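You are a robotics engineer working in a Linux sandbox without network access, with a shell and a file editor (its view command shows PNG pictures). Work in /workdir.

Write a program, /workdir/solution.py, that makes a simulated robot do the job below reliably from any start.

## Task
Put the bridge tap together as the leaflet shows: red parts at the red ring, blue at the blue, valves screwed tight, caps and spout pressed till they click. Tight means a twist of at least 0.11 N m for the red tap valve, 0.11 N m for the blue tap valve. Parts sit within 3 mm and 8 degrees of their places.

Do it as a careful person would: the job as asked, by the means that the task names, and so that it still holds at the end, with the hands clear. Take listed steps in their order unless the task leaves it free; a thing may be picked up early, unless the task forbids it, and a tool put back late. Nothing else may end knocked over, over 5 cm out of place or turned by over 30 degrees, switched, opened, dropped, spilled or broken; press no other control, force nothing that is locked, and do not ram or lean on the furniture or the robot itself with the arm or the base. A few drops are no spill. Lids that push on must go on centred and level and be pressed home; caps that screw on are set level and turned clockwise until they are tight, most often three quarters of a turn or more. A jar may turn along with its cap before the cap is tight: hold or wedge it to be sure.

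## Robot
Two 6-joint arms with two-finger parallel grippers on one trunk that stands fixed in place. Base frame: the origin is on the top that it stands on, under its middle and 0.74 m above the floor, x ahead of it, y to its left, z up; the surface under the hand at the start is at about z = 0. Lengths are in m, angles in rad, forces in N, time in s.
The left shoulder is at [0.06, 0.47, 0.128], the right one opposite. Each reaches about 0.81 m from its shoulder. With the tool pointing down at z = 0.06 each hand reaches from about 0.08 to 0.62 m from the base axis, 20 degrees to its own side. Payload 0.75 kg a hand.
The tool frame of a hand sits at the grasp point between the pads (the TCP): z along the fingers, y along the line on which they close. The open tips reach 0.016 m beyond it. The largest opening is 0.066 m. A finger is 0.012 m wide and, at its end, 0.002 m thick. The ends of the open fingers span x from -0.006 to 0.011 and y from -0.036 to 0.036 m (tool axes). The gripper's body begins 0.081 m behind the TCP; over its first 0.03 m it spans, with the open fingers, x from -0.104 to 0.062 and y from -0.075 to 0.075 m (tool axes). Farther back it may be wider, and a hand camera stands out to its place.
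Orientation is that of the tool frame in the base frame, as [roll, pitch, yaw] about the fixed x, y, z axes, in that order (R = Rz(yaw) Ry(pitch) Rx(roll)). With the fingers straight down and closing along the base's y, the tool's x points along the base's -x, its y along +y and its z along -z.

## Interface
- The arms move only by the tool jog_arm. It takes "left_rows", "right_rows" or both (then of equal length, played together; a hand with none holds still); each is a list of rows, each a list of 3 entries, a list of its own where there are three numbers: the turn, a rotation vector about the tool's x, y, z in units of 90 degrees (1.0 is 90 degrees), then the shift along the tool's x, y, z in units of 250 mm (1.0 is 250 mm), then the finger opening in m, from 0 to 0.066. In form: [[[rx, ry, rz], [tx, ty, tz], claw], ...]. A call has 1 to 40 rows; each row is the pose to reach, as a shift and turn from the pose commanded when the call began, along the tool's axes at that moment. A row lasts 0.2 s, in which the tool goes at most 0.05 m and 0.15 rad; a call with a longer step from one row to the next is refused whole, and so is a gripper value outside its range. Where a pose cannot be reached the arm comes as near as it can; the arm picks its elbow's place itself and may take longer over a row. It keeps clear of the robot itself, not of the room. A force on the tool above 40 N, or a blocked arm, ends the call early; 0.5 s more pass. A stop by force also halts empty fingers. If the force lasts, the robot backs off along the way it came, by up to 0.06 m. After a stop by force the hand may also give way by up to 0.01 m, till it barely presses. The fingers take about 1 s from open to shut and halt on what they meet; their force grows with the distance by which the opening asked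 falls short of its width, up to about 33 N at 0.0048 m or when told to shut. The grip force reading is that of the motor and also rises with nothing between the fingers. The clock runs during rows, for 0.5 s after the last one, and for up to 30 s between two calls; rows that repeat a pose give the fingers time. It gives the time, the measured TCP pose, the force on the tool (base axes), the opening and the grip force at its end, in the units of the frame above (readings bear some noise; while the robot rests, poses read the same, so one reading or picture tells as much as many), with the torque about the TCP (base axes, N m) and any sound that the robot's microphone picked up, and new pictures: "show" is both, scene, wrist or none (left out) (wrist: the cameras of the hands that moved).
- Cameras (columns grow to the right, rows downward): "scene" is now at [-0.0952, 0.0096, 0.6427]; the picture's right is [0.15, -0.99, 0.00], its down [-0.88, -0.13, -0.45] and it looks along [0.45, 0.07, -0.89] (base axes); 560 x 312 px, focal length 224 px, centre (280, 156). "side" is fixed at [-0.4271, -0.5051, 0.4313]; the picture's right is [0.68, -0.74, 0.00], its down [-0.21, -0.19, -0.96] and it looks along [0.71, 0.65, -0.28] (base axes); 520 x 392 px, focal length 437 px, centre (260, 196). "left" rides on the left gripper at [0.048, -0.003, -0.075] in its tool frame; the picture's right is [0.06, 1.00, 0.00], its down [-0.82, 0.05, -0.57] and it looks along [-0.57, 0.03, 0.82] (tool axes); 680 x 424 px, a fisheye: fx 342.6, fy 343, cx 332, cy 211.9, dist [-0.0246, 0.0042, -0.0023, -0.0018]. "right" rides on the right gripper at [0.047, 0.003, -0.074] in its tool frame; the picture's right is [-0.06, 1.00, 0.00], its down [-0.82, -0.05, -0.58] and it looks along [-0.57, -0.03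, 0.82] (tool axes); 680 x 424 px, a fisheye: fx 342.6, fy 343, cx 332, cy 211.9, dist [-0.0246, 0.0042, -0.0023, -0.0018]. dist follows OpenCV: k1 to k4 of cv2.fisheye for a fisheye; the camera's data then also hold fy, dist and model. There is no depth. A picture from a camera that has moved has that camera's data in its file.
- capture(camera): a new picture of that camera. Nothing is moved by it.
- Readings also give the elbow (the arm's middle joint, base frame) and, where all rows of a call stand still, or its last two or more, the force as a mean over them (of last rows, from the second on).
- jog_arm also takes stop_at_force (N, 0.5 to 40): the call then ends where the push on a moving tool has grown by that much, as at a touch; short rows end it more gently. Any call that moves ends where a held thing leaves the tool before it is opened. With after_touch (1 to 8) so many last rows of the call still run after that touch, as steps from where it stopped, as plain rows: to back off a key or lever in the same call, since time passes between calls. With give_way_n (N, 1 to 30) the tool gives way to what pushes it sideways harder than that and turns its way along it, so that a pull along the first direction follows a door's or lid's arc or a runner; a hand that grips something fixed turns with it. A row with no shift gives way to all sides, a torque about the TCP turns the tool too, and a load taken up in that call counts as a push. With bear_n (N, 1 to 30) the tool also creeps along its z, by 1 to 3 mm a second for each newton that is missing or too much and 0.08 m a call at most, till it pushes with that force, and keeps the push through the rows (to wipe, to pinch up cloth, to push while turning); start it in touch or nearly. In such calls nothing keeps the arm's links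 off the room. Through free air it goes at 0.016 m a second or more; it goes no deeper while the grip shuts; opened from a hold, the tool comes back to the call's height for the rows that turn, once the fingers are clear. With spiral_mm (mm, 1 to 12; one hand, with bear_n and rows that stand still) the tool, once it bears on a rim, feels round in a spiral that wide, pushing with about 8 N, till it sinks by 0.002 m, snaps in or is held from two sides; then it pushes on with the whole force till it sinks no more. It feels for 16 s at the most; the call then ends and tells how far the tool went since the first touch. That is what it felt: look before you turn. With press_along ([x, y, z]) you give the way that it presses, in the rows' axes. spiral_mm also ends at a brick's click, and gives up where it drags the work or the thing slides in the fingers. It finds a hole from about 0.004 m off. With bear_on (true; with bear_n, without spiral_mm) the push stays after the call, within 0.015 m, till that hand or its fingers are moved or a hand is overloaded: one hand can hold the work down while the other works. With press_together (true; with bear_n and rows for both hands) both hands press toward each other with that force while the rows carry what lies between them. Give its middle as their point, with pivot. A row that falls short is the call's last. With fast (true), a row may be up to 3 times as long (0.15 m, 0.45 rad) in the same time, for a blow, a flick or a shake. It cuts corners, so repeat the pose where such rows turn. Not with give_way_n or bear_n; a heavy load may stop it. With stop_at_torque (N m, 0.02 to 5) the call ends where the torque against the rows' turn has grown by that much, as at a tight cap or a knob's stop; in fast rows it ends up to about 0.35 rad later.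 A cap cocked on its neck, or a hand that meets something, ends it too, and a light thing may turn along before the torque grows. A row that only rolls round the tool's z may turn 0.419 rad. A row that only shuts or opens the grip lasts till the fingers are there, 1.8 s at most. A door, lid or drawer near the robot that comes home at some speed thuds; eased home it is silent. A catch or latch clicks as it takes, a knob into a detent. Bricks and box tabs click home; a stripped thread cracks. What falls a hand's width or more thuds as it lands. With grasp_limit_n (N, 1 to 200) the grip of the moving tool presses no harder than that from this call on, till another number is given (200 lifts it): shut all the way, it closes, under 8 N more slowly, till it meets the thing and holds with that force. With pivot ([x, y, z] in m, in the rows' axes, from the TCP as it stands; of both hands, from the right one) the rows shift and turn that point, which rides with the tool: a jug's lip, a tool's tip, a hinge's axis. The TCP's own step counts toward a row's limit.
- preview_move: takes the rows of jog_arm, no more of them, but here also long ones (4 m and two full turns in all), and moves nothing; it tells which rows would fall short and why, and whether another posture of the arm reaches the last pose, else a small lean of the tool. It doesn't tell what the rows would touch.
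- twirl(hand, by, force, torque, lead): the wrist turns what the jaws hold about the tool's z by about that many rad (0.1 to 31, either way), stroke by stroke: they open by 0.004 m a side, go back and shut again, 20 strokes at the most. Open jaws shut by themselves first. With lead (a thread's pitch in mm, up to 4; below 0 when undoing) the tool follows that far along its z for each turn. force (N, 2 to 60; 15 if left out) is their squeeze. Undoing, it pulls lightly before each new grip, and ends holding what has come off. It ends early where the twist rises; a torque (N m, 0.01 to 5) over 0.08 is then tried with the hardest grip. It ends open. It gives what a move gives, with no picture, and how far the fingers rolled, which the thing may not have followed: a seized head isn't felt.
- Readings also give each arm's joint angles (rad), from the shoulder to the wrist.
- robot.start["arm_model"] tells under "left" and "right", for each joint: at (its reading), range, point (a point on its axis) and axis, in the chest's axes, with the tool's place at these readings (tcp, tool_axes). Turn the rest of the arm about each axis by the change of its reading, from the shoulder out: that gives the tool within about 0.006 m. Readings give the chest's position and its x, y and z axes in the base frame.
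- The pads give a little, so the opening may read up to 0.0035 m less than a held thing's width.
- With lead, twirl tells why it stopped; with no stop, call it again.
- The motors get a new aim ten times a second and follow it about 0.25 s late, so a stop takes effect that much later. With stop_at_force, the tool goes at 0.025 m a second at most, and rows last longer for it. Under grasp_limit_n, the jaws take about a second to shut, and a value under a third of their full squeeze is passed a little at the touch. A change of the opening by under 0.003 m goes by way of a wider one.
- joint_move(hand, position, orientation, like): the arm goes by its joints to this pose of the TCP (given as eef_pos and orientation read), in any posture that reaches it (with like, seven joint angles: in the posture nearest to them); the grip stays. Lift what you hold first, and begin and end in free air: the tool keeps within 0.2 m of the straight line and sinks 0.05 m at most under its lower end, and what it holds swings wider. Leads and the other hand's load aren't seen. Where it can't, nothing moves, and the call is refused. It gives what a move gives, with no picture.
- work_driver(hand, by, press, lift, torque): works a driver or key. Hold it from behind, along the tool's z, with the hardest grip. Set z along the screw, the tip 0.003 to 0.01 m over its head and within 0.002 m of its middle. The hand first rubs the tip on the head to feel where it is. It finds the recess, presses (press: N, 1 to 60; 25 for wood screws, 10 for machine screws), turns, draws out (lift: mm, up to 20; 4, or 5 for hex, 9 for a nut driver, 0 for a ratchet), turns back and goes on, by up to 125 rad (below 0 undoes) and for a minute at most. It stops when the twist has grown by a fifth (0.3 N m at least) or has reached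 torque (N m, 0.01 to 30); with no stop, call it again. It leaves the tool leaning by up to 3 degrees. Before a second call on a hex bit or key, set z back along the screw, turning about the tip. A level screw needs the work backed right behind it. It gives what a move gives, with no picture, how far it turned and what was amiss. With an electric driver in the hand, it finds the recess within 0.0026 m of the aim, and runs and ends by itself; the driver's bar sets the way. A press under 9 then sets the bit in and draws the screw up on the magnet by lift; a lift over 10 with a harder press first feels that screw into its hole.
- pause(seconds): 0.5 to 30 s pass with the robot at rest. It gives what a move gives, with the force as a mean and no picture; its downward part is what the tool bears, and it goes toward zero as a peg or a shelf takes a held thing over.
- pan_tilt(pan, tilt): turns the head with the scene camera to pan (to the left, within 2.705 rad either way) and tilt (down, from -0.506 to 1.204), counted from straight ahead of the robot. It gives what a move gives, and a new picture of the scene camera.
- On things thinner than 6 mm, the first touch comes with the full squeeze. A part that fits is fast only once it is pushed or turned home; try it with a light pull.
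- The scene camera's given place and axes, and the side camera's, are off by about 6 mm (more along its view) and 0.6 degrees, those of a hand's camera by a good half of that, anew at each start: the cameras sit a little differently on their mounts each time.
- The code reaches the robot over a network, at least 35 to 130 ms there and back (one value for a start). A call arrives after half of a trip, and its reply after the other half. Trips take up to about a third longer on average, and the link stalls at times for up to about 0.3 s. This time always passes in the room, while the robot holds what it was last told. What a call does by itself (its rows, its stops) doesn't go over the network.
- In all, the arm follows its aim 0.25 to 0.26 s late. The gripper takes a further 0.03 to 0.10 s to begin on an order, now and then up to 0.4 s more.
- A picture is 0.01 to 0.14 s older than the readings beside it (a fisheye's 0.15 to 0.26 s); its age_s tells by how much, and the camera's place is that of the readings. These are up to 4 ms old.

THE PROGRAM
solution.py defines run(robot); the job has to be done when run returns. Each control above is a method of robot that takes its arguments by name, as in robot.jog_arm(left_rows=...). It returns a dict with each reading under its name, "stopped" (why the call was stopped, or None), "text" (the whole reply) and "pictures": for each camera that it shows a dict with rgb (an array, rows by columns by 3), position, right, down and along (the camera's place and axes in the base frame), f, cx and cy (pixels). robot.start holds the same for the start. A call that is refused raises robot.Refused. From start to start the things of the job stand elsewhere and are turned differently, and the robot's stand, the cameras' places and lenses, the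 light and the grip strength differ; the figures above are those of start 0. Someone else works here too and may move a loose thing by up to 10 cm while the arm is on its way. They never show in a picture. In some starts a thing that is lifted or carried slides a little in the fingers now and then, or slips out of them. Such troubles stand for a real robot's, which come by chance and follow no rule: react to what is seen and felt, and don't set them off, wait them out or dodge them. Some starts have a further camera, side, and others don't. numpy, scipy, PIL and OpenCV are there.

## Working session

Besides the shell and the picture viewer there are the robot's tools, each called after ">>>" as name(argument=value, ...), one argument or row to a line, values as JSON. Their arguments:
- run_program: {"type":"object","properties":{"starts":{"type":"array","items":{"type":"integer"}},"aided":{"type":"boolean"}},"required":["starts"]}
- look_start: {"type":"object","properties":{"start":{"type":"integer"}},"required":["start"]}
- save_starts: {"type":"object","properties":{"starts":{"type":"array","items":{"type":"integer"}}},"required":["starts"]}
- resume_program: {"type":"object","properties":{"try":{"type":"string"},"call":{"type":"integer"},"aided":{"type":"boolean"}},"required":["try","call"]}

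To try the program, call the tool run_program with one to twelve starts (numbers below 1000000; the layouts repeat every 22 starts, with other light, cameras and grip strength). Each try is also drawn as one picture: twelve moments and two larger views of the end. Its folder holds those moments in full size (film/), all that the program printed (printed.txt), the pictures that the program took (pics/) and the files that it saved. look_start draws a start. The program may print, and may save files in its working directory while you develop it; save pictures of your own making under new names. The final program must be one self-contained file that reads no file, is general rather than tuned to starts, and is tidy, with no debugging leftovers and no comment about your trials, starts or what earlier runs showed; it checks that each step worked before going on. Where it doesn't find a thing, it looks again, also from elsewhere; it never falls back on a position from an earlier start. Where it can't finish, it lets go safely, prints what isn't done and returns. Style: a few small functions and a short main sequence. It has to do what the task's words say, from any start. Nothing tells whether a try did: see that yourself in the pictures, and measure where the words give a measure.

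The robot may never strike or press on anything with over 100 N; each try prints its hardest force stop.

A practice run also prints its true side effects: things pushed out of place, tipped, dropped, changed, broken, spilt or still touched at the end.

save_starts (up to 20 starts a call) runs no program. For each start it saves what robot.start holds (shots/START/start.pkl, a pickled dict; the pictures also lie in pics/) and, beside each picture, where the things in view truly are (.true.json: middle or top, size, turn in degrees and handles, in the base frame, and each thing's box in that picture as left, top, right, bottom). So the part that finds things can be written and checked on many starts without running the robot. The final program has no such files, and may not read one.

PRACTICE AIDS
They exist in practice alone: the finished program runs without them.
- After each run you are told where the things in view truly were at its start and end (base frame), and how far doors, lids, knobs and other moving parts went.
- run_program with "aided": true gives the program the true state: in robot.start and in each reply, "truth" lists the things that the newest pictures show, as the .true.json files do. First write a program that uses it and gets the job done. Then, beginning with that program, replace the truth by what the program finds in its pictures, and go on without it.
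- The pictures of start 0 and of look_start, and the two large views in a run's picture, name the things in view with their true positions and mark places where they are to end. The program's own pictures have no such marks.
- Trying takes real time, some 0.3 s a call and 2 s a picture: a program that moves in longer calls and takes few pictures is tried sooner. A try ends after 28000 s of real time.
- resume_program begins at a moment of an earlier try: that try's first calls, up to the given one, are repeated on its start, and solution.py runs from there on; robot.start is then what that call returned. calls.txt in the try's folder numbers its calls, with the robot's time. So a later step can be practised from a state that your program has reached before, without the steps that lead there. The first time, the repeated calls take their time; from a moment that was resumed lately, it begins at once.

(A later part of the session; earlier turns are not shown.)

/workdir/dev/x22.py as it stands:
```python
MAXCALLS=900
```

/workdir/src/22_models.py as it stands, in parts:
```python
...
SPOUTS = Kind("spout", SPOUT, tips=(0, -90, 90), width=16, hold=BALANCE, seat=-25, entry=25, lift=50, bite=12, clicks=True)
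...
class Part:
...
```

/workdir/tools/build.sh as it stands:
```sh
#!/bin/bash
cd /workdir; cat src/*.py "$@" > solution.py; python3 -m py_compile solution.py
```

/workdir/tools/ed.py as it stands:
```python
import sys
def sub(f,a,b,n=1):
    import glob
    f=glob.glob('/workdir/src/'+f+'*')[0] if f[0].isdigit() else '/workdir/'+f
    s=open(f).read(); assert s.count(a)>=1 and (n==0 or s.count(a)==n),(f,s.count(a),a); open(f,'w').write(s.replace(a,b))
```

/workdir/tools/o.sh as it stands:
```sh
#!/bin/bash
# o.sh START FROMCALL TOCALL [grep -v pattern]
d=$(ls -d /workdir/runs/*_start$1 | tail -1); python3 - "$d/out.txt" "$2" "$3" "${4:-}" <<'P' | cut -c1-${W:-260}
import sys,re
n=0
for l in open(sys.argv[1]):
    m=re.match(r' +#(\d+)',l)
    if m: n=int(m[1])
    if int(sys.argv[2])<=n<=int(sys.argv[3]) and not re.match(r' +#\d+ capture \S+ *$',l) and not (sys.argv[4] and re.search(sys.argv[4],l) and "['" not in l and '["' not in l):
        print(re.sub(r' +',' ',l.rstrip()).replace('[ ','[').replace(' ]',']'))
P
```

```bash
cd /workdir/tools; cat > /tmp/e.py <<'E'
from ed import sub
sub('60', '''    bench.parts = [part for part in bench.parts if part.kind.coloured != kind.coloured]  # it may have been taken for one of these
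    bench.parts.append(Part(kind, colour, bench.body @ place @ kind.seats[0]))  # or be on its place
''', '''    # It may have been taken for a similar part, or be on its place already.
    bench.parts = [part for part in bench.parts if part.kind.coloured != kind.coloured or part.kind is SPOUTS]
    bench.parts.append(Part(kind, colour, bench.body @ place @ kind.seats[0]))
''')
E
PYTHONPATH=. python3 /tmp/e.py; cd ..; tools/build.sh dev/rec2.py dev/x22.py
```

```text
(no output)
```

>>> run_program(
  starts=[132,133,134,135,136,137,138,139,140,141,142],
  aided=true,
)

```text
start 132: the program ran to its end; ended at 1287 s after 549 calls; force stops 0; side effects: none; picture: runs/036_start132/film.png
truly, at the start (base frame, m): bridge tap body middle [0.146, 0.053, 0.047], turned -87.0 degrees; valve shroud middle [0.224, 0.405, 0.022], turned -171.0 degrees; cross head middle [0.395, 0.165, 0.01], turned -121.0 degrees; valve shroud middle [0.309, 0.101, 0.013], turned 78.0 degrees; cross head middle [0.239, 0.546, 0.01], turned 67.0 degrees; red tap valve middle [0.463, 0.338, 0.05], turned 130.0 degrees; red index cap middle [0.273, -0.093, 0.008], turned 113.0 degrees; blue tap valve middle [0.324, 0.258, 0.05], turned 72.0 degrees; blue index cap middle [0.346, -0.204, 0.017], turned 106.0 degrees; swan neck spout middle [0.325, -0.292, 0.102], turned -87.0 degrees; bridge tap parts board middle [0.325, 0.375, 0.021], turned -90.0 degrees; bridge tap parts board middle [0.281, -0.254, 0.05], turned -87.0 degrees; bridge tap leaflet middle [0.607, 0.0, 0.133], turned -90.0 degrees
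truly, at the end (base frame, m): bridge tap body middle [0.144, 0.051, 0.047], turned -86.0 degrees; valve shroud middle [0.14, 0.125, 0.099], turned -161.0 degrees; cross head middle [0.149, -0.024, 0.122], turned -87.0 degrees; valve shroud middle [0.15, -0.025, 0.099], turned 44.0 degrees; cross head middle [0.14, 0.125, 0.122], turned 3.0 degrees; red tap valve middle [0.139, 0.125, 0.099], turned 137.0 degrees; red index cap middle [0.139, 0.125, 0.14], turned 87.0 degrees; blue tap valve middle [0.149, -0.024, 0.099], turned 61.0 degrees; blue index cap middle [0.149, -0.024, 0.14], turned -174.0 degrees; swan neck spout middle [0.091, 0.048, 0.157], turned -87.0 degrees; bridge tap parts board middle [0.325, 0.375, 0.021], turned -90.0 degrees; brown spares box left lid wing middle [0.439, -0.609, 0.002], turned to 0.0 degrees (shut 90.0, open 0.0); bridge tap parts board middle [0.281, -0.254, 0.05], turned -87.0 degrees; brown spares box tuck flap middle [0.56, -0.518, 0.002], turned to -0.0 degrees (shut 90.0, open 0.0); brown spares box left back ear middle [0.425, -0.708, 0.002], turned to 0.0 degrees (shut 90.0, open 0.0); brown spares box lid middle [0.56, -0.611, 0.002], turned to -0.0 degrees (shut 90.0, open 0.0)
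truly, parts that move: brown spares box left lid wing turns from 90 (shut) to 0 (open) degrees: 0 at the start, 0 to 0 on the way, 0 at the end; brown spares box tuck flap turns from 90 (shut) to 0 (open) degrees: -0 at the start, -0 to -0 on the way, -0 at the end; brown spares box left back ear turns from 90 (shut) to 0 (open) degrees: 0 at the start, 0 to 0 on the way, 0 at the end; brown spares box lid turns from 90 (shut) to 0 (open) degrees: -0 at the start, -0 to -0 on the way, -0 at the end
#230 Trouble: the shroud is no longer where it was.
#550 The tap is together.

start 133: the program ran to its end; ended at 1167 s after 522 calls; force stops 0; side effects: none; picture: runs/036_start133/film.png
truly, at the start (base frame, m): bridge tap body middle [0.284, -0.045, 0.047], turned -171.0 degrees; valve shroud middle [0.19, 0.162, 0.022], turned 102.0 degrees; cross head middle [0.143, 0.286, 0.01], turned 166.0 degrees; valve shroud middle [0.314, 0.445, 0.013], turned 138.0 degrees; cross head middle [0.486, 0.316, 0.011], turned 35.0 degrees; red tap valve middle [0.329, 0.217, 0.05], turned -141.0 degrees; red index cap middle [0.291, -0.299, 0.017], turned -66.0 degrees; blue tap valve middle [0.331, 0.158, 0.05], turned -176.0 degrees; blue index cap middle [0.422, -0.313, 0.017], turned -176.0 degrees; swan neck spout middle [0.332, -0.372, 0.102], turned -102.0 degrees; bridge tap parts board middle [0.299, -0.324, 0.05], turned -102.0 degrees; bridge tap parts board middle [0.325, 0.275, 0.021], turned -90.0 degrees; bridge tap leaflet middle [0.623, -0.092, 0.133], turned -88.0 degrees
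truly, at the end (base frame, m): bridge tap body middle [0.284, -0.045, 0.047], turned -171.0 degrees; valve shroud middle [0.359, -0.033, 0.099], turned 81.0 degrees; cross head middle [0.358, -0.033, 0.122], turned -172.0 degrees; valve shroud middle [0.211, -0.056, 0.099], turned 76.0 degrees; cross head middle [0.21, -0.056, 0.122], turned 10.0 degrees; red tap valve middle [0.358, -0.033, 0.099], turned -125.0 degrees; red index cap middle [0.358, -0.033, 0.14], turned 59.0 degrees; blue tap valve middle [0.21, -0.057, 0.099], turned 174.0 degrees; blue index cap middle [0.21, -0.057, 0.14], turned 133.0 degrees; swan neck spout middle [0.276, 0.008, 0.157], turned -172.0 degrees; bridge tap parts board middle [0.299, -0.324, 0.05], turned -102.0 degrees; bridge tap parts board middle [0.325, 0.275, 0.021], turned -90.0 degrees; brown spares box left lid wing middle [0.439, -0.709, 0.002], turned to 0.0 degrees (shut 90.0, open 0.0); brown spares box tuck flap middle [0.56, -0.618, 0.002], turned to -0.0 degrees (shut 90.0, open 0.0)
truly, parts that move: brown spares box left lid wing turns from 90 (shut) to 0 (open) degrees: 0 at the start, 0 to 0 on the way, 0 at the end; brown spares box tuck flap turns from 90 (shut) to 0 (open) degrees: -0 at the start, -0 to -0 on the way, -0 at the end; brown spares box lid turns from 90 (shut) to 0 (open) degrees: -0 at the start, -0 to -0 on the way, -0 at the end
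#361 Trouble: the cross head is no longer where it was.
#523 The tap is together.

start 134: the program ran to its end; ended at 1515 s after 701 calls; force stops 0; side effects: none; picture: runs/036_start134/film.png
truly, at the start (base frame, m): bridge tap body middle [0.278, -0.064, 0.047], turned -24.0 degrees; valve shroud middle [0.387, 0.389, 0.022], turned -14.0 degrees; cross head middle [0.195, 0.296, 0.019], turned 119.0 degrees; valve shroud middle [0.22, 0.383, 0.022], turned 16.0 degrees; cross head middle [0.558, 0.324, 0.01], turned -26.0 degrees; red tap valve middle [0.473, 0.216, 0.05], turned 40.0 degrees; red index cap middle [0.256, -0.309, 0.017], turned -169.0 degrees; blue tap valve middle [0.425, 0.128, 0.041], turned 41.0 degrees; blue index cap middle [0.331, -0.239, 0.017], turned 148.0 degrees; swan neck spout middle [0.367, -0.375, 0.102], turned -90.0 degrees; bridge tap parts board middle [0.325, -0.335, 0.05], turned -90.0 degrees; bridge tap parts board middle [0.325, 0.275, 0.021], turned -90.0 degrees; bridge tap leaflet middle [0.606, -0.061, 0.133], turned -84.0 degrees
truly, at the end (base frame, m): bridge tap body middle [0.277, -0.066, 0.047], turned -25.0 degrees; valve shroud middle [0.209, -0.035, 0.099], turned -9.0 degrees; cross head middle [0.345, -0.098, 0.122], turned -27.0 degrees; valve shroud middle [0.345, -0.098, 0.099], turned 170.0 degrees; cross head middle [0.209, -0.034, 0.122], turned -117.0 degrees; red tap valve middle [0.209, -0.034, 0.099], turned 20.0 degrees; red index cap middle [0.209, -0.034, 0.14], turned -164.0 degrees; blue tap valve middle [0.345, -0.099, 0.099], turned 7.0 degrees; blue index cap middle [0.345, -0.099, 0.14], turned 136.0 degrees; swan neck spout middle [0.254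, -0.114, 0.157], turned -25.0 degrees; bridge tap parts board middle [0.325, -0.335, 0.05], turned -90.0 degrees; bridge tap parts board middle [0.325, 0.275, 0.021], turned -90.0 degrees; brown spares box left lid wing middle [0.439, -0.709, 0.002], turned to 0.0 degrees (shut 90.0, open 0.0); brown spares box tuck flap middle [0.56, -0.618, 0.002], turned to -0.0 degrees (shut 90.0, open 0.0)
truly, parts that move: brown spares box left lid wing turns from 90 (shut) to 0 (open) degrees: 0 at the start, 0 to 0 on the way, 0 at the end; brown spares box tuck flap turns from 90 (shut) to 0 (open) degrees: -0 at the start, -0 to -0 on the way, -0 at the end; brown spares box lid turns from 90 (shut) to 0 (open) degrees: -0 at the start, -0 to -0 on the way, -0 at the end
#393 Trouble: the shroud does not go on.
#702 The tap is together.

start 135: the program ran to its end; ended at 1099 s after 460 calls; force stops 0; side effects: none; picture: runs/036_start135/film.png
truly, at the start (base frame, m): bridge tap body middle [0.274, 0.048, 0.047], turned -2.0 degrees; valve shroud middle [0.411, 0.17, 0.013], turned 93.0 degrees; cross head middle [0.332, 0.358, 0.019], turned -30.0 degrees; valve shroud middle [0.299, 0.179, 0.013], turned 154.0 degrees; cross head middle [0.137, 0.203, 0.01], turned 50.0 degrees; red tap valve middle [0.501, 0.413, 0.041], turned 144.0 degrees; red index cap middle [0.168, -0.145, 0.017], turned -165.0 degrees; blue tap valve middle [0.372, 0.276, 0.053], turned -99.0 degrees; blue index cap middle [0.467, -0.109, 0.008], turned 167.0 degrees; swan neck spout middle [0.292, -0.262, 0.102], turned -84.0 degrees; bridge tap parts board middle [0.246, -0.227, 0.05], turned -84.0 degrees; bridge tap leaflet middle [0.623, 0.064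, 0.133], turned -93.0 degrees; bridge tap parts board middle [0.325, 0.375, 0.021], turned -90.0 degrees
truly, at the end (base frame, m): bridge tap body middle [0.273, 0.051, 0.047], turned -3.0 degrees; valve shroud middle [0.199, 0.054, 0.099], turned 92.0 degrees; cross head middle [0.198, 0.055, 0.122], turned -92.0 degrees; valve shroud middle [0.349, 0.047, 0.099], turned 153.0 degrees; cross head middle [0.348, 0.047, 0.122], turned 87.0 degrees; red tap valve middle [0.198, 0.055, 0.099], turned 131.0 degrees; red index cap middle [0.198, 0.055, 0.14], turned 163.0 degrees; blue tap valve middle [0.348, 0.048, 0.099], turned -53.0 degrees; blue index cap middle [0.348, 0.048, 0.14], turned 179.0 degrees; swan neck spout middle [0.271, -0.002, 0.157], turned -3.0 degrees; bridge tap parts board middle [0.325, 0.375, 0.021], turned -90.0 degrees; brown spares box left lid wing middle [0.439, -0.609, 0.002], turned to 0.0 degrees (shut 90.0, open 0.0); bridge tap parts board middle [0.246, -0.227, 0.05], turned -84.0 degrees; brown spares box tuck flap middle [0.56, -0.518, 0.002], turned to -0.0 degrees (shut 90.0, open 0.0); brown spares box left back ear middle [0.425, -0.708, 0.002], turned to 0.0 degrees (shut 90.0, open 0.0); brown spares box lid middle [0.56, -0.611, 0.002], turned to -0.0 degrees (shut 90.0, open 0.0)
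truly, parts that move: brown spares box left lid wing turns from 90 (shut) to 0 (open) degrees: 0 at the start, 0 to 0 on the way, 0 at the end; brown spares box tuck flap turns from 90 (shut) to 0 (open) degrees: -0 at the start, -0 to -0 on the way, -0 at the end; brown spares box left back ear turns from 90 (shut) to 0 (open) degrees: 0 at the start, 0 to 0 on the way, 0 at the end; brown spares box lid turns from 90 (shut) to 0 (open) degrees: -0 at the start, -0 to -0 on the way, -0 at the end
#461 The tap is together.

start 136: the program ran to its end; ended at 1158 s after 497 calls; force stops 0; side effects: none; picture: runs/036_start136/film.png
truly, at the start (base frame, m): bridge tap body middle [0.275, -0.027, 0.047], turned -140.0 degrees; valve shroud middle [0.347, 0.3, 0.022], turned 61.0 degrees; cross head middle [0.514, 0.408, 0.01], turned 90.0 degrees; valve shroud middle [0.34, 0.187, 0.022], turned -15.0 degrees; cross head middle [0.163, 0.266, 0.014], turned -65.0 degrees; red tap valve middle [0.45, 0.255, 0.05], turned 88.0 degrees; red index cap middle [0.262, -0.218, 0.017], turned -66.0 degrees; blue tap valve middle [0.504, 0.214, 0.041], turned 36.0 degrees; blue index cap middle [0.36, -0.306, 0.017], turned 68.0 degrees; swan neck spout middle [0.338, -0.372, 0.102], turned -86.0 degrees; bridge tap parts board middle [0.325, 0.275, 0.021], turned -90.0 degrees; bridge tap parts board middle [0.294, -0.334, 0.05], turned -86.0 degrees; bridge tap leaflet middle [0.614, -0.061, 0.133], turned -81.0 degrees
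truly, at the end (base frame, m): bridge tap body middle [0.272, -0.023, 0.047], turned -138.0 degrees; valve shroud middle [0.328, 0.026, 0.099], turned 29.0 degrees; cross head middle [0.216, -0.074, 0.122], turned 42.0 degrees; valve shroud middle [0.217, -0.074, 0.099], turned -47.0 degrees; cross head middle [0.328, 0.027, 0.122], turned 40.0 degrees; red tap valve middle [0.328, 0.027, 0.099], turned 56.0 degrees; red index cap middle [0.328, 0.027, 0.14], turned -127.0 degrees; blue tap valve middle [0.217, -0.074, 0.099], turned -14.0 degrees; blue index cap middle [0.217, -0.074, 0.14], turned 6.0 degrees; swan neck spout middle [0.239, 0.018, 0.157], turned -141.0 degrees; bridge tap parts board middle [0.294, -0.334, 0.05], turned -86.0 degrees; bridge tap parts board middle [0.325, 0.275, 0.021], turned -90.0 degrees; brown spares box left lid wing middle [0.439, -0.709, 0.002], turned to 0.0 degrees (shut 90.0, open 0.0); brown spares box tuck flap middle [0.56, -0.618, 0.002], turned to -0.0 degrees (shut 90.0, open 0.0); brown spares box lid middle [0.56, -0.711, 0.002], turned to -0.0 degrees (shut 90.0, open 0.0)
truly, parts that move: brown spares box left lid wing turns from 90 (shut) to 0 (open) degrees: 0 at the start, 0 to 0 on the way, 0 at the end; brown spares box tuck flap turns from 90 (shut) to 0 (open) degrees: -0 at the start, -0 to -0 on the way, -0 at the end; brown spares box lid turns from 90 (shut) to 0 (open) degrees: -0 at the start, -0 to -0 on the way, -0 at the end
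#334 Trouble: the cross head does not sit right in the fingers.
#498 The tap is together.

start 137: the program ran to its end; ended at 1470 s after 615 calls; force stops 0; side effects: none; picture: runs/036_start137/film.png
truly, at the start (base frame, m): bridge tap body middle [0.256, -0.034, 0.047], turned -94.0 degrees; valve shroud middle [0.332, 0.195, 0.022], turned 139.0 degrees; cross head middle [0.318, 0.396, 0.019], turned -94.0 degrees; valve shroud middle [0.236, 0.358, 0.022], turned 162.0 degrees; cross head middle [0.236, 0.16, 0.019], turned 71.0 degrees; red tap valve middle [0.497, 0.277, 0.041], turned 138.0 degrees; red index cap middle [0.208, -0.213, 0.017], turned -41.0 degrees; blue tap valve middle [0.442, 0.105, 0.041], turned 167.0 degrees; blue index cap middle [0.437, -0.158, 0.008], turned 86.0 degrees; swan neck spout middle [0.329, -0.394, 0.102], turned -98.0 degrees; bridge tap parts board middle [0.325, 0.275, 0.021], turned -90.0 degrees; bridge tap leaflet middle [0.596, -0.036, 0.133], turned -87.0 degrees; bridge tap parts board middle [0.293, -0.348, 0.05], turned -98.0 degrees
truly, at the end (base frame, m): bridge tap body middle [0.256, -0.035, 0.047], turned -94.0 degrees; valve shroud middle [0.251, -0.11, 0.099], turned -122.0 degrees; cross head middle [0.251, -0.109, 0.122], turned 87.0 degrees; valve shroud middle [0.261, 0.039, 0.099], turned 170.0 degrees; cross head middle [0.261, 0.04, 0.122], turned 176.0 degrees; red tap valve middle [0.261, 0.04, 0.099], turned 131.0 degrees; red index cap middle [0.261, 0.04, 0.14], turned -46.0 degrees; blue tap valve middle [0.25, -0.11, 0.099], turned 145.0 degrees; blue index cap middle [0.25, -0.11, 0.14], turned 61.0 degrees; swan neck spout middle [0.202,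 -0.031, 0.157], turned -94.0 degrees; bridge tap parts board middle [0.293, -0.348, 0.05], turned -98.0 degrees; bridge tap parts board middle [0.325, 0.275, 0.021], turned -90.0 degrees; brown spares box left lid wing middle [0.439, -0.709, 0.002], turned to 0.0 degrees (shut 90.0, open 0.0); brown spares box tuck flap middle [0.56, -0.618, 0.002], turned to -0.0 degrees (shut 90.0, open 0.0)
truly, parts that move: brown spares box left lid wing turns from 90 (shut) to 0 (open) degrees: 0 at the start, 0 to 0 on the way, 0 at the end; brown spares box tuck flap turns from 90 (shut) to 0 (open) degrees: -0 at the start, -0 to -0 on the way, -0 at the end; brown spares box lid turns from 90 (shut) to 0 (open) degrees: -0 at the start, -0 to -0 on the way, -0 at the end
#469 Trouble: the cross head has left the fingers.
#616 The tap is together.

start 138: the program ran to its end; ended at 1244 s after 557 calls; force stops 0; side effects: none; picture: runs/036_start138/film.png
truly, at the start (base frame, m): bridge tap body middle [0.285, -0.012, 0.047], turned -93.0 degrees; valve shroud middle [0.443, 0.097, 0.013], turned 113.0 degrees; cross head middle [0.195, 0.269, 0.019], turned -68.0 degrees; valve shroud middle [0.104, 0.119, 0.013], turned 103.0 degrees; cross head middle [0.366, 0.447, 0.014], turned -129.0 degrees; red tap valve middle [0.379, 0.354, 0.054], turned -88.0 degrees; red index cap middle [0.267, -0.35, 0.017], turned 161.0 degrees; blue tap valve middle [0.434, 0.322, 0.05], turned -33.0 degrees; blue index cap middle [0.43, -0.307, 0.017], turned 5.0 degrees; swan neck spout middle [0.324, -0.399, 0.102], turned -97.0 degrees; bridge tap parts board middle [0.301, 0.306, 0.021], turned -88.0 degrees; bridge tap leaflet middle [0.599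, -0.103, 0.133], turned -92.0 degrees; bridge tap parts board middle [0.287, -0.355, 0.05], turned -97.0 degrees
truly, at the end (base frame, m): bridge tap body middle [0.283, -0.013, 0.047], turned -93.0 degrees; valve shroud middle [0.288, 0.062, 0.099], turned 123.0 degrees; cross head middle [0.279, -0.088, 0.122], turned -2.0 degrees; valve shroud middle [0.279, -0.088, 0.099], turned 84.0 degrees; cross head middle [0.287, 0.062, 0.122], turned -94.0 degrees; red tap valve middle [0.287, 0.061, 0.099], turned -59.0 degrees; red index cap middle [0.287, 0.061, 0.14], turned -36.0 degrees; blue tap valve middle [0.279, -0.088, 0.099], turned 40.0 degrees; blue index cap middle [0.279, -0.088, 0.14], turned -13.0 degrees; swan neck spout middle [0.229, -0.012, 0.157], turned -92.0 degrees; bridge tap parts board middle [0.287, -0.355, 0.05], turned -97.0 degrees; bridge tap parts board middle [0.301, 0.305, 0.021], turned -88.0 degrees; brown spares box left lid wing middle [0.439, -0.709, 0.002], turned to 0.0 degrees (shut 90.0, open 0.0); brown spares box tuck flap middle [0.56, -0.618, 0.002], turned to -0.0 degrees (shut 90.0, open 0.0)
truly, parts that move: brown spares box left lid wing turns from 90 (shut) to 0 (open) degrees: 0 at the start, 0 to 0 on the way, 0 at the end; brown spares box tuck flap turns from 90 (shut) to 0 (open) degrees: -0 at the start, -0 to -0 on the way, -0 at the end; brown spares box lid turns from 90 (shut) to 0 (open) degrees: -0 at the start, -0 to -0 on the way, -0 at the end; brown spares box left back ear turns from 90 (shut) to 0 (open) degrees: 0 at the start, 0 to 0 on the way, 0 at the end
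#558 The tap is together.

start 139: the program ran to its end; ended at 1082 s after 477 calls; force stops 0; side effects: none; picture: runs/036_start139/film.png
truly, at the start (base frame, m): bridge tap body middle [0.213, 0.03, 0.047], turned 117.0 degrees; valve shroud middle [0.221, 0.482, 0.013], turned -63.0 degrees; cross head middle [0.293, 0.392, 0.019], turned -153.0 degrees; valve shroud middle [0.086, 0.282, 0.013], turned -162.0 degrees; cross head middle [0.505, 0.342, 0.01], turned 80.0 degrees; red tap valve middle [0.377, 0.429, 0.05], turned 36.0 degrees; red index cap middle [0.196, -0.354, 0.017], turned 122.0 degrees; blue tap valve middle [0.369, 0.259, 0.053], turned -14.0 degrees; blue index cap middle [0.352, -0.296, 0.017], turned 10.0 degrees; swan neck spout middle [0.339, -0.341, 0.102], turned -79.0 degrees; bridge tap parts board middle [0.325, 0.325, 0.021], turned -90.0 degrees; bridge tap parts board middle [0.29, -0.31, 0.05], turned -79.0 degrees; bridge tap leaflet middle [0.618, -0.026, 0.133], turned -95.0 degrees
truly, at the end (base frame, m): bridge tap body middle [0.212, 0.03, 0.047], turned 117.0 degrees; valve shroud middle [0.246, -0.038, 0.099], turned 25.0 degrees; cross head middle [0.178, 0.096, 0.122], turned -154.0 degrees; valve shroud middle [0.178, 0.096, 0.099], turned -163.0 degrees; cross head middle [0.246, -0.038, 0.122], turned 26.0 degrees; red tap valve middle [0.246, -0.037, 0.099], turned 26.0 degrees; red index cap middle [0.246, -0.037, 0.14], turned 45.0 degrees; blue tap valve middle [0.178, 0.097, 0.099], turned -19.0 degrees; blue index cap middle [0.178, 0.097, 0.14], turned 159.0 degrees; swan neck spout middle [0.259, 0.055, 0.157], turned 119.0 degrees; bridge tap parts board middle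 [0.325, 0.325, 0.021], turned -90.0 degrees; bridge tap parts board middle [0.29, -0.31, 0.05], turned -79.0 degrees; brown spares box left lid wing middle [0.439, -0.659, 0.002], turned to 0.0 degrees (shut 90.0, open 0.0); brown spares box tuck flap middle [0.56, -0.568, 0.002], turned to -0.0 degrees (shut 90.0, open 0.0); brown spares box left back ear middle [0.425, -0.758, 0.002], turned to 0.0 degrees (shut 90.0, open 0.0); brown spares box lid middle [0.56, -0.661, 0.002], turned to -0.0 degrees (shut 90.0, open 0.0)
truly, parts that move: brown spares box left lid wing turns from 90 (shut) to 0 (open) degrees: 0 at the start, 0 to 0 on the way, 0 at the end; brown spares box tuck flap turns from 90 (shut) to 0 (open) degrees: -0 at the start, -0 to -0 on the way, -0 at the end; brown spares box lid turns from 90 (shut) to 0 (open) degrees: -0 at the start, -0 to -0 on the way, -0 at the end; brown spares box left back ear turns from 90 (shut) to 0 (open) degrees: 0 at the start, 0 to 0 on the way, 0 at the end
#478 The tap is together.

start 140: the program ran to its end; ended at 1032 s after 440 calls; force stops 0; side effects: none; picture: runs/036_start140/film.png
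truly, at the start (base frame, m): bridge tap body middle [0.244, -0.03, 0.047], turned -152.0 degrees; valve shroud middle [0.244, 0.279, 0.022], turned -93.0 degrees; cross head middle [0.252, 0.354, 0.019], turned 21.0 degrees; valve shroud middle [0.351, 0.289, 0.022], turned -113.0 degrees; cross head middle [0.206, 0.187, 0.019], turned 168.0 degrees; red tap valve middle [0.45, 0.292, 0.05], turned -90.0 degrees; red index cap middle [0.24, -0.254, 0.017], turned 17.0 degrees; blue tap valve middle [0.499, 0.229, 0.041], turned 29.0 degrees; blue index cap middle [0.358, -0.236, 0.017], turned 150.0 degrees; swan neck spout middle [0.367, -0.375, 0.102], turned -90.0 degrees; bridge tap parts board middle [0.325, 0.275, 0.021], turned -90.0 degrees; bridge tap parts board middle [0.325, -0.335, 0.05], turned -90.0 degrees; bridge tap leaflet middle [0.613, -0.041, 0.133], turned -83.0 degrees
truly, at the end (base frame, m): bridge tap body middle [0.244, -0.027, 0.047], turned -150.0 degrees; valve shroud middle [0.179, -0.065, 0.099], turned -110.0 degrees; cross head middle [0.308, 0.01, 0.122], turned 30.0 degrees; valve shroud middle [0.31, 0.01, 0.099], turned -157.0 degrees; cross head middle [0.179, -0.064, 0.122], turned 120.0 degrees; red tap valve middle [0.309, 0.01, 0.099], turned -130.0 degrees; red index cap middle [0.309, 0.01, 0.14], turned 48.0 degrees; blue tap valve middle [0.178, -0.064, 0.099], turned -3.0 degrees; blue index cap middle [0.178, -0.064, 0.14], turned 166.0 degrees; swan neck spout middle [0.218, 0.02, 0.157], turned -151.0 degrees; bridge tap parts board middle [0.325, -0.335, 0.05], turned -90.0 degrees; bridge tap parts board middle [0.325, 0.275, 0.021], turned -90.0 degrees; brown spares box left lid wing middle [0.439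, -0.709, 0.002], turned to 0.0 degrees (shut 90.0, open 0.0); brown spares box tuck flap middle [0.56, -0.618, 0.002], turned to -0.0 degrees (shut 90.0, open 0.0); brown spares box lid middle [0.56, -0.711, 0.002], turned to -0.0 degrees (shut 90.0, open 0.0)
truly, parts that move: brown spares box left lid wing turns from 90 (shut) to 0 (open) degrees: 0 at the start, 0 to 0 on the way, 0 at the end; brown spares box tuck flap turns from 90 (shut) to 0 (open) degrees: -0 at the start, -0 to -0 on the way, -0 at the end; brown spares box lid turns from 90 (shut) to 0 (open) degrees: -0 at the start, -0 to -0 on the way, -0 at the end
#441 The tap is together.

start 141: the program ran to its end; ended at 1253 s after 534 calls; force stops 0; side effects: none; picture: runs/036_start141/film.png
truly, at the start (base frame, m): bridge tap body middle [0.224, -0.026, 0.047], turned -149.0 degrees; valve shroud middle [0.483, 0.245, 0.02], turned -129.0 degrees; cross head middle [0.277, 0.396, 0.019], turned 54.0 degrees; valve shroud middle [0.066, 0.278, 0.013], turned -131.0 degrees; cross head middle [0.198, 0.184, 0.019], turned 138.0 degrees; red tap valve middle [0.444, 0.321, 0.05], turned 1.0 degrees; red index cap middle [0.268, -0.203, 0.008], turned 33.0 degrees; blue tap valve middle [0.369, 0.242, 0.053], turned 20.0 degrees; blue index cap middle [0.447, -0.314, 0.017], turned 106.0 degrees; swan neck spout middle [0.385, -0.42, 0.102], turned -88.0 degrees; bridge tap parts board middle [0.325, 0.275, 0.021], turned -90.0 degrees; bridge tap leaflet middle [0.615, -0.019, 0.133], turned -92.0 degrees; bridge tap parts board middle [0.342, -0.382, 0.05], turned -88.0 degrees
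truly, at the end (base frame, m): bridge tap body middle [0.223, -0.03, 0.047], turned -145.0 degrees; valve shroud middle [0.286, 0.012, 0.099], turned -171.0 degrees; cross head middle [0.285, 0.012, 0.122], turned 35.0 degrees; valve shroud middle [0.161, -0.074, 0.099], turned 10.0 degrees; cross head middle [0.161, -0.074, 0.122], turned 126.0 degrees; red tap valve middle [0.285, 0.012, 0.099], turned -39.0 degrees; red index cap middle [0.285, 0.012, 0.14], turned 51.0 degrees; blue tap valve middle [0.162, -0.073, 0.099], turned -40.0 degrees; blue index cap middle [0.162, -0.073, 0.14], turned 81.0 degrees; swan neck spout middle [0.194, 0.014, 0.157], turned -146.0 degrees; bridge tap parts board middle [0.342, -0.382, 0.05], turned -88.0 degrees; bridge tap parts board middle [0.325, 0.275, 0.021], turned -90.0 degrees; brown spares box left lid wing middle [0.439, -0.709, 0.002], turned to 0.0 degrees (shut 90.0, open 0.0); brown spares box tuck flap middle [0.56, -0.618, 0.002], turned to -0.0 degrees (shut 90.0, open 0.0); brown spares box lid middle [0.56, -0.711, 0.002], turned to -0.0 degrees (shut 90.0, open 0.0)
truly, parts that move: brown spares box left lid wing turns from 90 (shut) to 0 (open) degrees: 0 at the start, 0 to 0 on the way, 0 at the end; brown spares box tuck flap turns from 90 (shut) to 0 (open) degrees: -0 at the start, -0 to -0 on the way, -0 at the end; brown spares box lid turns from 90 (shut) to 0 (open) degrees: -0 at the start, -0 to -0 on the way, -0 at the end
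#535 The tap is together.

start 142: the program ran to its end; ended at 1121 s after 505 calls; force stops 0; side effects: none; picture: runs/036_start142/film.png
truly, at the start (base frame, m): bridge tap body middle [0.276, -0.027, 0.047], turned -26.0 degrees; valve shroud middle [0.064, 0.259, 0.013], turned 87.0 degrees; cross head middle [0.399, 0.159, 0.019], turned -34.0 degrees; valve shroud middle [0.267, 0.356, 0.022], turned 174.0 degrees; cross head middle [0.223, 0.164, 0.019], turned 96.0 degrees; red tap valve middle [0.367, 0.309, 0.052], turned 48.0 degrees; red index cap middle [0.303, -0.187, 0.008], turned 23.0 degrees; blue tap valve middle [0.462, 0.282, 0.05], turned -161.0 degrees; blue index cap middle [0.433, -0.337, 0.017], turned -137.0 degrees; swan neck spout middle [0.351, -0.412, 0.102], turned -93.0 degrees; bridge tap parts board middle [0.311, -0.37, 0.05], turned -93.0 degrees; bridge tap parts board middle [0.325, 0.275, 0.021], turned -90.0 degrees; bridge tap leaflet middle [0.603, -0.028, 0.133], turned -89.0 degrees
truly, at the end (base frame, m): bridge tap body middle [0.275, -0.03, 0.047], turned -27.0 degrees; valve shroud middle [0.343, -0.065, 0.099], turned -109.0 degrees; cross head middle [0.209, 0.004, 0.122], turned 151.0 degrees; valve shroud middle [0.209, 0.004, 0.099], turned 103.0 degrees; cross head middle [0.342, -0.064, 0.122], turned -27.0 degrees; red tap valve middle [0.209, 0.004, 0.099], turned -28.0 degrees; red index cap middle [0.209, 0.004, 0.14], turned 72.0 degrees; blue tap valve middle [0.342, -0.064, 0.099], turned 129.0 degrees; blue index cap middle [0.342, -0.064, 0.14], turned -89.0 degrees; swan neck spout middle [0.252, -0.078, 0.157], turned -27.0 degrees; bridge tap parts board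 middle [0.311, -0.371, 0.05], turned -93.0 degrees; bridge tap parts board middle [0.325, 0.275, 0.021], turned -90.0 degrees; brown spares box left lid wing middle [0.439, -0.709, 0.002], turned to 0.0 degrees (shut 90.0, open 0.0); brown spares box tuck flap middle [0.56, -0.618, 0.002], turned to -0.0 degrees (shut 90.0, open 0.0)
truly, parts that move: brown spares box left lid wing turns from 90 (shut) to 0 (open) degrees: 0 at the start, 0 to 0 on the way, 0 at the end; brown spares box tuck flap turns from 90 (shut) to 0 (open) degrees: -0 at the start, -0 to -0 on the way, -0 at the end; brown spares box lid turns from 90 (shut) to 0 (open) degrees: -0 at the start, -0 to -0 on the way, -0 at the end; brown spares box left back ear turns from 90 (shut) to 0 (open) degrees: 0 at the start, 0 to 0 on the way, 0 at the end
#506 The tap is together.
```

```bash
cd /workdir/tools; python3 sm.py 036 2>&1 | sed -e 's/ | bhe@[0-9]* m | rhe@[0-9]* m <The tap is together.>//' | fold -w 240; W=170 ./o.sh 134 235 300 'views_of_tap' | head -90
```

```text
## 036_start132
 | bva@6 SURVEYeeeeeeeeeTpsm | rva@156 Tpsm | bsh@227 T <shroud is no longer where it was.> SURVEYe | bsh@237 Tpm | rsh@268 Tppm | bhe@312 Tpm | rhe@341 Tpm | bca@369 Tpm | rca@393 Tppppppppm | msp@479 TpwwwmADJTm  <cpu 208> 
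## 036_start133
 | bva@6 SURVEYeeeeeeeeeTpsm | rva@167 Tpsm | bsh@240 Tpm | rsh@271 Tpppm | bhe@327 Tpm | rhe@358 T <cross head is no longer where it was> SURVEYe | rhe@368 Tpm | bca@398 Tpm | rca@422 Tpppm | msp@468 Tpwwwm  <cpu 178> 
## 036_start134
 | bva@6 SURVEYeeeeeeeeeTpsm | rva@157 Tpsm | bsh@229 Tpppppppppppppp <shroud does not go on.> DOWNeSURVEY | bsh@408 Tpm | rsh@438 Tpm | bhe@469 TDOWNeTpm | rhe@521 TpppmADJTm | bca@590 Tpm | rca@613 Tppm | msp@647 Tpwwwm  <cpu 246> 
## 036_start135
 | bva@6 SURVEYeeeeeeeeeeTpsm | rva@153 Tpsm | bsh@237 Tpm | rsh@268 Tpm | bhe@299 Tpm | rhe@328 Tpm | bca@358 Tpm | rca@383 Tpm | msp@406 Tpwwwm  <cpu 174> 
## 036_start136
 | bva@6 SURVEYeeeeeeeeeTpsm | rva@153 Tpsm | bsh@235 Tpm | rsh@266 Tpm | bhe@296 Tpm | rhe@326 T <cross head does not sit right in the> DOWNeSURVEY | rhe@346 Tpm | bca@375 Tpm | rca@399 Tpm | msp@422 Tpwwwpwwm  <cpu 204> 
## 036_start137
 | bva@6 SURVEYeeeeeeeTppsm | rva@156 Tpsm | bsh@232 Tpppm | rsh@280 Tpm | bhe@310 TDOWNeTpm | rhe@361 SURVEYAROUNDeeeeeeeeeeT{#468  the held thing left the too} <cross head has left the fingers.> SURVEYe | rhe@477 Tpm | bca@507 Tpm | rca@5
33 Tpm | msp@556 Tpwwwwm  <cpu 260> 
## 036_start138
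 | bva@6 SURVEYeeeeeeeeTpsm | rva@149 Tpsm | bsh@238 Tpm | rsh@270 Tpm | bhe@301 TDOWNeTppm | rhe@362 Tpppppppm | bca@456 Tpm | rca@480 Tpm | msp@504 Tpwwwm  <cpu 178> 
## 036_start139
 | bva@6 SURVEYeeeeeeeeTpsm | rva@152 Tpsm | bsh@245 Tpm | rsh@276 Tpm | bhe@307 Tpm | rhe@337 Tpm | bca@368 Tpm | rca@392 Tpm | msp@416 Tpwwwwm  <cpu 174> 
## 036_start140
 | bva@6 SURVEYeeeeeeeeeTpsm | rva@142 Tpsm | bsh@218 Tpm | rsh@248 Tpm | bhe@279 Tpm | rhe@309 Tpm | bca@339 Tpm | rca@363 Tpm | msp@386 Tpwwwm  <cpu 167> 
## 036_start141
 | bva@6 SURVEYeeeeeeeeeTpsm | rva@153 Tpsm | bsh@236 Tpppppm | rsh@301 Tppm | bhe@348 Tpm | rhe@379 Tpm | bca@408 Tpm | rca@433 Tpm | msp@456 TpwwwwmADJTm  <cpu 203> 
## 036_start142
 | bva@6 SURVEYeeeeeeeeTps{body#134 [6. 6. 4.]}{body#137 [-6. -8. -4.]}m | rva@153 Tpsm | bsh@240 Tppm | rsh@281 Tpm | bhe@312 TDOWNeTpm | rhe@365 Tpm | bca@396 Tpm | rca@420 Tppm | msp@454 Tpwwwm  <cpu 166> 
 #235 t594 l 1 [224.5 386.1 36.] lag [-0.2 0.5 -0.1] F [-0.2 -1. 3.7] Tz -0.02 w36.7
 #236 t598 l 13 [226.2 384.9 104.4] lag [1.8 -0.6 0.2] F [0.9 -1.4 -6.6] Tz 0.1 w36.7
 fit look_at_load SHROUD L29 q0.64 [221.7 380.1 81.3] lean 1.1@64 yaw 1.2 chg [1. -0.1 -0.1] [-0.1 -1. 0.3] TRUE d[-0.1 -0.8 3.3] yaw 17.0 tilt 0 z 0.078
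 fit look_at_load SHROUD L29 q0.63 [221.7 380.1 81.3] lean 1.2@63 yaw 1.3 chg [1. -0.1 -0.1] [-0.2 -1.2 0.2] TRUE d[-0.1 -0.7 3.3] yaw 17.0 tilt 0 z 0.078
== thread_on
== sight
 #238 t605 l 29 [349.7 -106.3 178.5] lag [-2. 0.2 0.3] F [-1.6 5. 1.9] Tz -0.01 w36.7
 fit look_at_load SHROUD L30 q0.55 [351.7 -111.9 155.] lean 0.5@175 yaw 79.1 chg [0.1 0. -0.1] [-0.1 -0.1 0.3] TRUE d[4.8 1.2 2.] yaw 95.0 tilt 1 z 0.153
 fit look_at_load SHROUD L30 q0.57 [352. -112. 155.] lean 1.2@-177 yaw 78.9 chg [0.1 0.1 -0.] [-0.5 -0.2 0.9] TRUE d[4.9 1.1 2.] yaw 95.0 tilt 1 z 0.153
 fit see_body tap L30 q0.36 [281.2 -65. 0.3] lean 0.1@-69 yaw -25.4 chg [-1.6 -1.4 0.2] [0. -0.1 0.]
 #240 t607 l 4 [343. -92.4 171.4] lag [-4.7 1.3 -5.2] F [10.8 -19. 0.7] Tz -0.08 w36.7
 #241 t609 l 8 [344.3 -91.8 148.] lag [-3.5 1.9 -3.5] F [-0.3 -0.7 3.3] Tz -0.03 w36.7
 #242 t610 l 4 [345.1 -91.9 142.5] lag [-2.7 1.9 -5.] F [-3.2 6.4 2.6] Tz -0.05 w36.7
 #243 t612 l 5 [346.6 -92.5 141.] lag [-1.3 1.4 -3.5] F [-6. 10.6 -0.2] Tz 0.02 w36.7
 #244 t613 l 5 [347.3 -93.7 141.1] lag [-0.5 0. -0.4] F [0.4 -0.6 5.2] Tz -0.03 w36.7
 #245 t615 l 5 [347.6 -93.8 141.1] lag [-0.3 -0.1 2.6] F [-2.2 2.1 7.4] Tz -0.07 w36.7
 #246 t616 l 4 [347.8 -93.8 141.] lag [0. -0.2 5.5] F [0.2 -0.8 12.7] Tz -0.05 w36.7
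 #247 t618 l 6 [348.7 -94.5 156.] lag [0.9 -1.1 1.6] F [4.2 -7.4 -4.9] Tz 0.02 w36.7
== sight
 ROUTE gap 0.6 at 0/21, ends 0.6 14.0
 #248 t622 l 10 [350.1 -105.5 174.1] lag [-1.8 1.4 -4.3] F [-9.6 15.8 -3.7] Tz 0.02 w36.7
 fit look_at_load SHROUD L31 q0.58 [352.2 -110.9 150.3] lean 0.7@-91 yaw 79.3 chg [0.1 0. -0.] [-0.1 0.3 0.1] TRUE d[4.4 1. 1.3] yaw 95.0 tilt 1 z 0.148
 fit look_at_load SHROUD L31 q0.58 [352.3 -110.9 150.3] lean 0.9@-105 yaw 79.2 chg [0.1 0. 0.] [-0.2 0.3 0.3] TRUE d[4.4 1. 1.3] yaw 95.0 tilt 1 z 0.148
 fit see_body tap L31 q0.41 [281.4 -65.5 0.2] lean 0.0@-103 yaw -25.4 chg [-2. -1.5 0.2] [-0. -0. 0.]
 #250 t624 l 4 [343.5 -92.6 171.2] lag [-4.2 1.4 -5.3] F [11.5 -18.6 0.6] Tz -0.09 w36.7
 #251 t626 l 8 [344.2 -92.2 147.8] lag [-4.6 2.2 -3.7] F [-0.8 -0.1 3.9] Tz -0.04 w36.7
 #252 t627 l 4 [346.5 -91.6 142.3] lag [-2.3 2.9 -5.3] F [-6.3 8.4 0.2] Tz -0.05 w36.7
 #253 t628 l 4 [347.7 -93.9 141.7] lag [-1.1 0.7 -2.9] F [-3.6 5.8 3.] Tz -0.07 w36.7
 #254 t630 l 4 [348.3 -94.6 142.1] lag [-0.6 -0.2 0.6] F [-2.1 2.5 3.8] Tz -0.05 w36.7
 #255 t632 l 5 [349. -95.7 142.] lag [0.2 -1.5 3.5] F [-0.2 0.4 6.1] Tz -0.07 w36.7
 #256 t633 l 4 [349.3 -96.4 142.1] lag [0.6 -2.3 6.7] F [-0.3 0.1 7.6] Tz -0.1 w36.7
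 #257 t634 l 4 [349.9 -97.6 142.] lag [1.3 -3.6 9.6] F [2.1 -3.3 10.1] Tz -0.09 w36.7
 #258 t636 l 6 [349. -96.2 155.2] lag [0.2 -2. 0.8] F [2.8 -4.5 -6.8] Tz 0.05 w36.7
== sight
 ROUTE gap 0.9 at 0/21, ends 0.9 14.0
 #259 t640 l 10 [348.4 -105.2 174.8] lag [-3.4 1.6 -3.4] F [-9.3 15.3 -3.9] Tz 0.05 w36.7
 fit look_at_load SHROUD L32 q0.59 [350.6 -111. 151.] lean 0.5@-129 yaw 79.3 chg [-0. -0. 0.1] [-0.1 0.1 0.2] TRUE d[4.6 1. 1.] yaw 95.0 tilt 1 z 0.149
 fit look_at_load SHROUD L32 q0.58 [350.7 -111. 151.] lean 0.6@-159 yaw 79.2 chg [-0. -0. 0.1] [-0.2 -0.1 0.4] TRUE d[4.7 1. 1.] yaw 95.0 tilt 1 z 0.149
 fit see_body tap L32 q0.42 [281.1 -66. 0.3] lean 0.0@-96 yaw -25.3 chg [-2.5 -1.3 0.3] [0. -0. 0.1]
 #261 t642 l 4 [343.3 -93.4 171.9] lag [-4.3 1.1 -4.7] F [11.2 -18.6 1.] Tz -0.07 w36.7
 #262 t644 l 8 [342.9 -92.7 145.4] lag [-5.6 2. -6.3] F [-0.1 1. 2.8] Tz -0.1 w36.7
 #263 t646 l 4 [346.2 -92.2 141.5] lag [-2.3 2.6 -6.2] F [-8.5 13.1 -1.9] Tz -0.01 w36.7
 #264 t647 l 5 [347.2 -94.1 143.5] lag [-1.4 0.7 -1.2] F [-6.8 11. -0.6] Tz -0.02 w36.7
 #265 t648 l 4 [348.3 -95. 142.2] lag [-0.2 -0.3 0.5] F [1.3 -2.1 4.3] Tz -0.03 w36.7
 #266 t650 l 4 [348.9 -95.7 141.8] lag [0.5 -1.2 3.2] F [0.3 -1.6 5.1] Tz -0.06 w36.7
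 #267 t651 l 4 [349.3 -96.8 142.2] lag [1. -2.4 6.6] F [1.4 -2.3 7.3] Tz -0.07 w36.7
 #268 t653 l 4 [349.7 -97.3 142.1] lag [1.3 -3. 9.5] F [-1.9 3.1 6.5] Tz -0.04 w36.7
 #269 t654 l 5 [349.8 -97.3 141.9] lag [1.5 -3.1 12.4] F [1. -1.9 9.8] Tz -0.05 w36.7
 #270 t656 l 7 [349.2 -96.7 158.3] lag [0.7 -2.2 3.8] F [5.4 -8.2 -3.8] Tz 0.0 w36.7
== sight
 ROUTE gap 0.7 at 0/21, ends 0.7 14.0
 #271 t660 l 10 [349.4 -105.9 175.5] lag [-2.5 0.7 -2.8] F [-7.3 11.5 -1.2] Tz 0.06 w36.7
 fit look_at_load SHROUD L33 q0.58 [351.5 -111.2 151.7] lean 0.1@158 yaw 79.2 chg [0. -0. -0.1] [-0. -0.1 -0.] TRUE d[4.6 0.9 1.7] yaw 95.0 tilt 1 z 0.15
 fit look_at_load SHROUD L33 q0.59 [351.5 -111.2 151.7] lean 0.2@142 yaw 79.3 chg [0. 0. -0.1] [-0.1 -0.2 -0.1] TRUE d[4.6 0.9 1.7] yaw 95.0 tilt 1 z 0.15
 fit see_body tap L33 q0.39 [281.3 -65. 0.1] lean 0.1@-134 yaw -25.3 chg [-1.4 -1.3 0.1] [-0. -0. 0.1]
 #273 t662 l 4 [342.9 -92.2 171.3] lag [-4.9 1.2 -5.1] F [11.2 -19.1 1.2] Tz -0.06 w36.7
 #274 t664 l 8 [343.8 -91.7 145.8] lag [-4.9 2. -5.6] F [-0.1 -2.2 4.] Tz -0.06 w36.7
 #275 t665 l 4 [346.1 -91. 140.7] lag [-2.7 2.9 -6.7] F [-9. 12.5 -2.1] Tz 0.0 w36.7
 #276 t667 l 5 [347.9 -93.1 142.8] lag [-0.9 0.8 -1.7] F [-6.1 9.3 -1.] Tz 0.01 w36.7
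 #277 t668 l 5 [348.4 -94. 142.] lag [-0.4 -0.2 0.6] F [-1. -0.9 3.] Tz -0.07 w36.7
 #278 t670 l 5 [349.2 -94.8 141.9] lag [0.5 -1.2 3.5] F [-0.4 -0.6 5.5] Tz -0.08 w36.7
 #279 t672 l 5 [349.9 -95.4 141.8] lag [1.3 -1.9 6.4] F [1.1 -1.7 7.1] Tz -0.06 w36.7
 #280 t673 l 4 [350.1 -96.1 142.] lag [1.5 -2.8 9.7] F [1. -2.4 7.3] Tz -0.06 w36.7
 #281 t674 l 4 [350.4 -96.4 142.] lag [1.9 -3.2 12.7] F [4.1 -7.8 11.1] Tz -0.07 w36.7
 #282 t676 l 7 [349.8 -95.1 157.1] lag [1.1 -1.5 2.7] F [1.9 -3.1 -7.4] Tz 0.05 w36.7
== sight
 ROUTE gap 0.8 at 0/21, ends 0.8 14.0
 #283 t680 l 10 [349. -106.2 179.2] lag [-2.8 0.3 1.] F [-1.6 3.6 1.4] Tz 0.0 w36.7
 fit look_at_load SHROUD L34 q0.59 [351.3 -111.5 155.6] lean 0.2@118 yaw 79.5 chg [0. 0. -0.] [0.1 0.2 -0.1] TRUE d[5.4 1.6 1.6] yaw 95.0 tilt 1 z 0.154
 fit look_at_load SHROUD L34 q0.58 [351.2 -111.5 155.6] lean 0.1@38 yaw 79.6 chg [0. 0. -0.] [0.2 0.4 -0.3] TRUE d[5.4 1.6 1.6] yaw 95.0 tilt 1 z 0.154
 fit see_body tap L34 q0.37 [281.6 -65.1 0.1] lean 0.1@-102 yaw -25.2 chg [-1.5 -1.7 0.1] [-0. -0.1 0.2]
 #285 t682 l 4 [342.7 -91.6 173.2] lag [-5.3 2. -4.1] F [10.9 -19.7 1.3] Tz -0.03 w36.7
 #286 t684 l 8 [344.3 -91.4 147.4] lag [-4.7 2.4 -4.] F [-0.2 -1.1 4.1] Tz -0.04 w36.7
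 #287 t685 l 4 [345.9 -90.9 142.1] lag [-3.2 3.1 -5.3] F [-5.6 9.2 0.7] Tz -0.03 w36.7
 #288 t687 l 4 [347.3 -93.8 141.3] lag [-1.9 0.2 -3.1] F [-8. 14.5 -2.2] Tz 0.03 w36.7
 #289 t688 l 4 [347.5 -94. 141.5] lag [-1.6 0. 0.1] F [-3.6 6.5 5.3] Tz -0.06 w36.7
 #290 t690 l 4 [348.6 -95.4 142.] lag [-0.4 -1.5 3.6] F [-0.9 2.8 5.2] Tz -0.07 w36.7
 #291 t691 l 4 [349.2 -96. 142.1] lag [0.3 -2.3 6.8] F [-3.4 4.6 5.4] Tz -0.09 w36.7
 #292 t693 l 5 [349.8 -97.1 141.9] lag [0.9 -3.5 9.6] F [1.8 -4.7 9.4] Tz -0.05 w36.7
 #293 t694 l 6 [349.6 -96.2 156.1] lag [0.6 -2.3 1.7] F [1.1 -3.9 -6.6] Tz 0.05 w36.7
== sight
 ROUTE gap 0.6 at 0/21, ends 0.6 14.0
 #294 t698 l 10 [347.7 -105.1 175.4] lag [-4.1 1.7 -2.8] F [-8.9 14.8 -4.] Tz 0.03 w36.7
 fit look_at_load SHROUD L35 q0.61 [349.9 -110.7 151.6] lean 0.4@-108 yaw 79.3 chg [0. -0. 0.1] [0. 0.1 -0.] TRUE d[5. 1.3 1.6] yaw 95.0 tilt 1 z 0.15
 fit look_at_load SHROUD L35 q0.60 [349.9 -110.7 151.6] lean 0.4@-111 yaw 79.3 chg [0. -0. 0.1] [-0. 0.1 0.] TRUE d[5. 1.3 1.6] yaw 95.0 tilt 1 z 0.15
 fit see_body tap L35 q0.40 [281.7 -65.3 0.3] lean 0.1@-98 yaw -25.4 chg [-1.8 -1.8 0.2] [0. -0.1 0.1]
 #296 t700 l 4 [342.6 -91.9 172.8] lag [-5.5 2. -3.8] F [9.9 -19.9 1.] Tz -0.08 w36.7
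 #297 t702 l 8 [344. -91.5 147.2] lag [-5.1 2.6 -4.4] F [0.1 -1.2 4.1] Tz -0.06 w36.7
 #298 t703 l 4 [346. -91.1 141.3] lag [-3.2 3.3 -6.3] F [-5.8 8.6 -0.1] Tz -0.07 w36.7
 #299 t705 l 4 [347.8 -93.3 142.5] lag [-1.3 1. -2.1] F [-6.7 9.8 -0.8] Tz 0.01 w36.7
```

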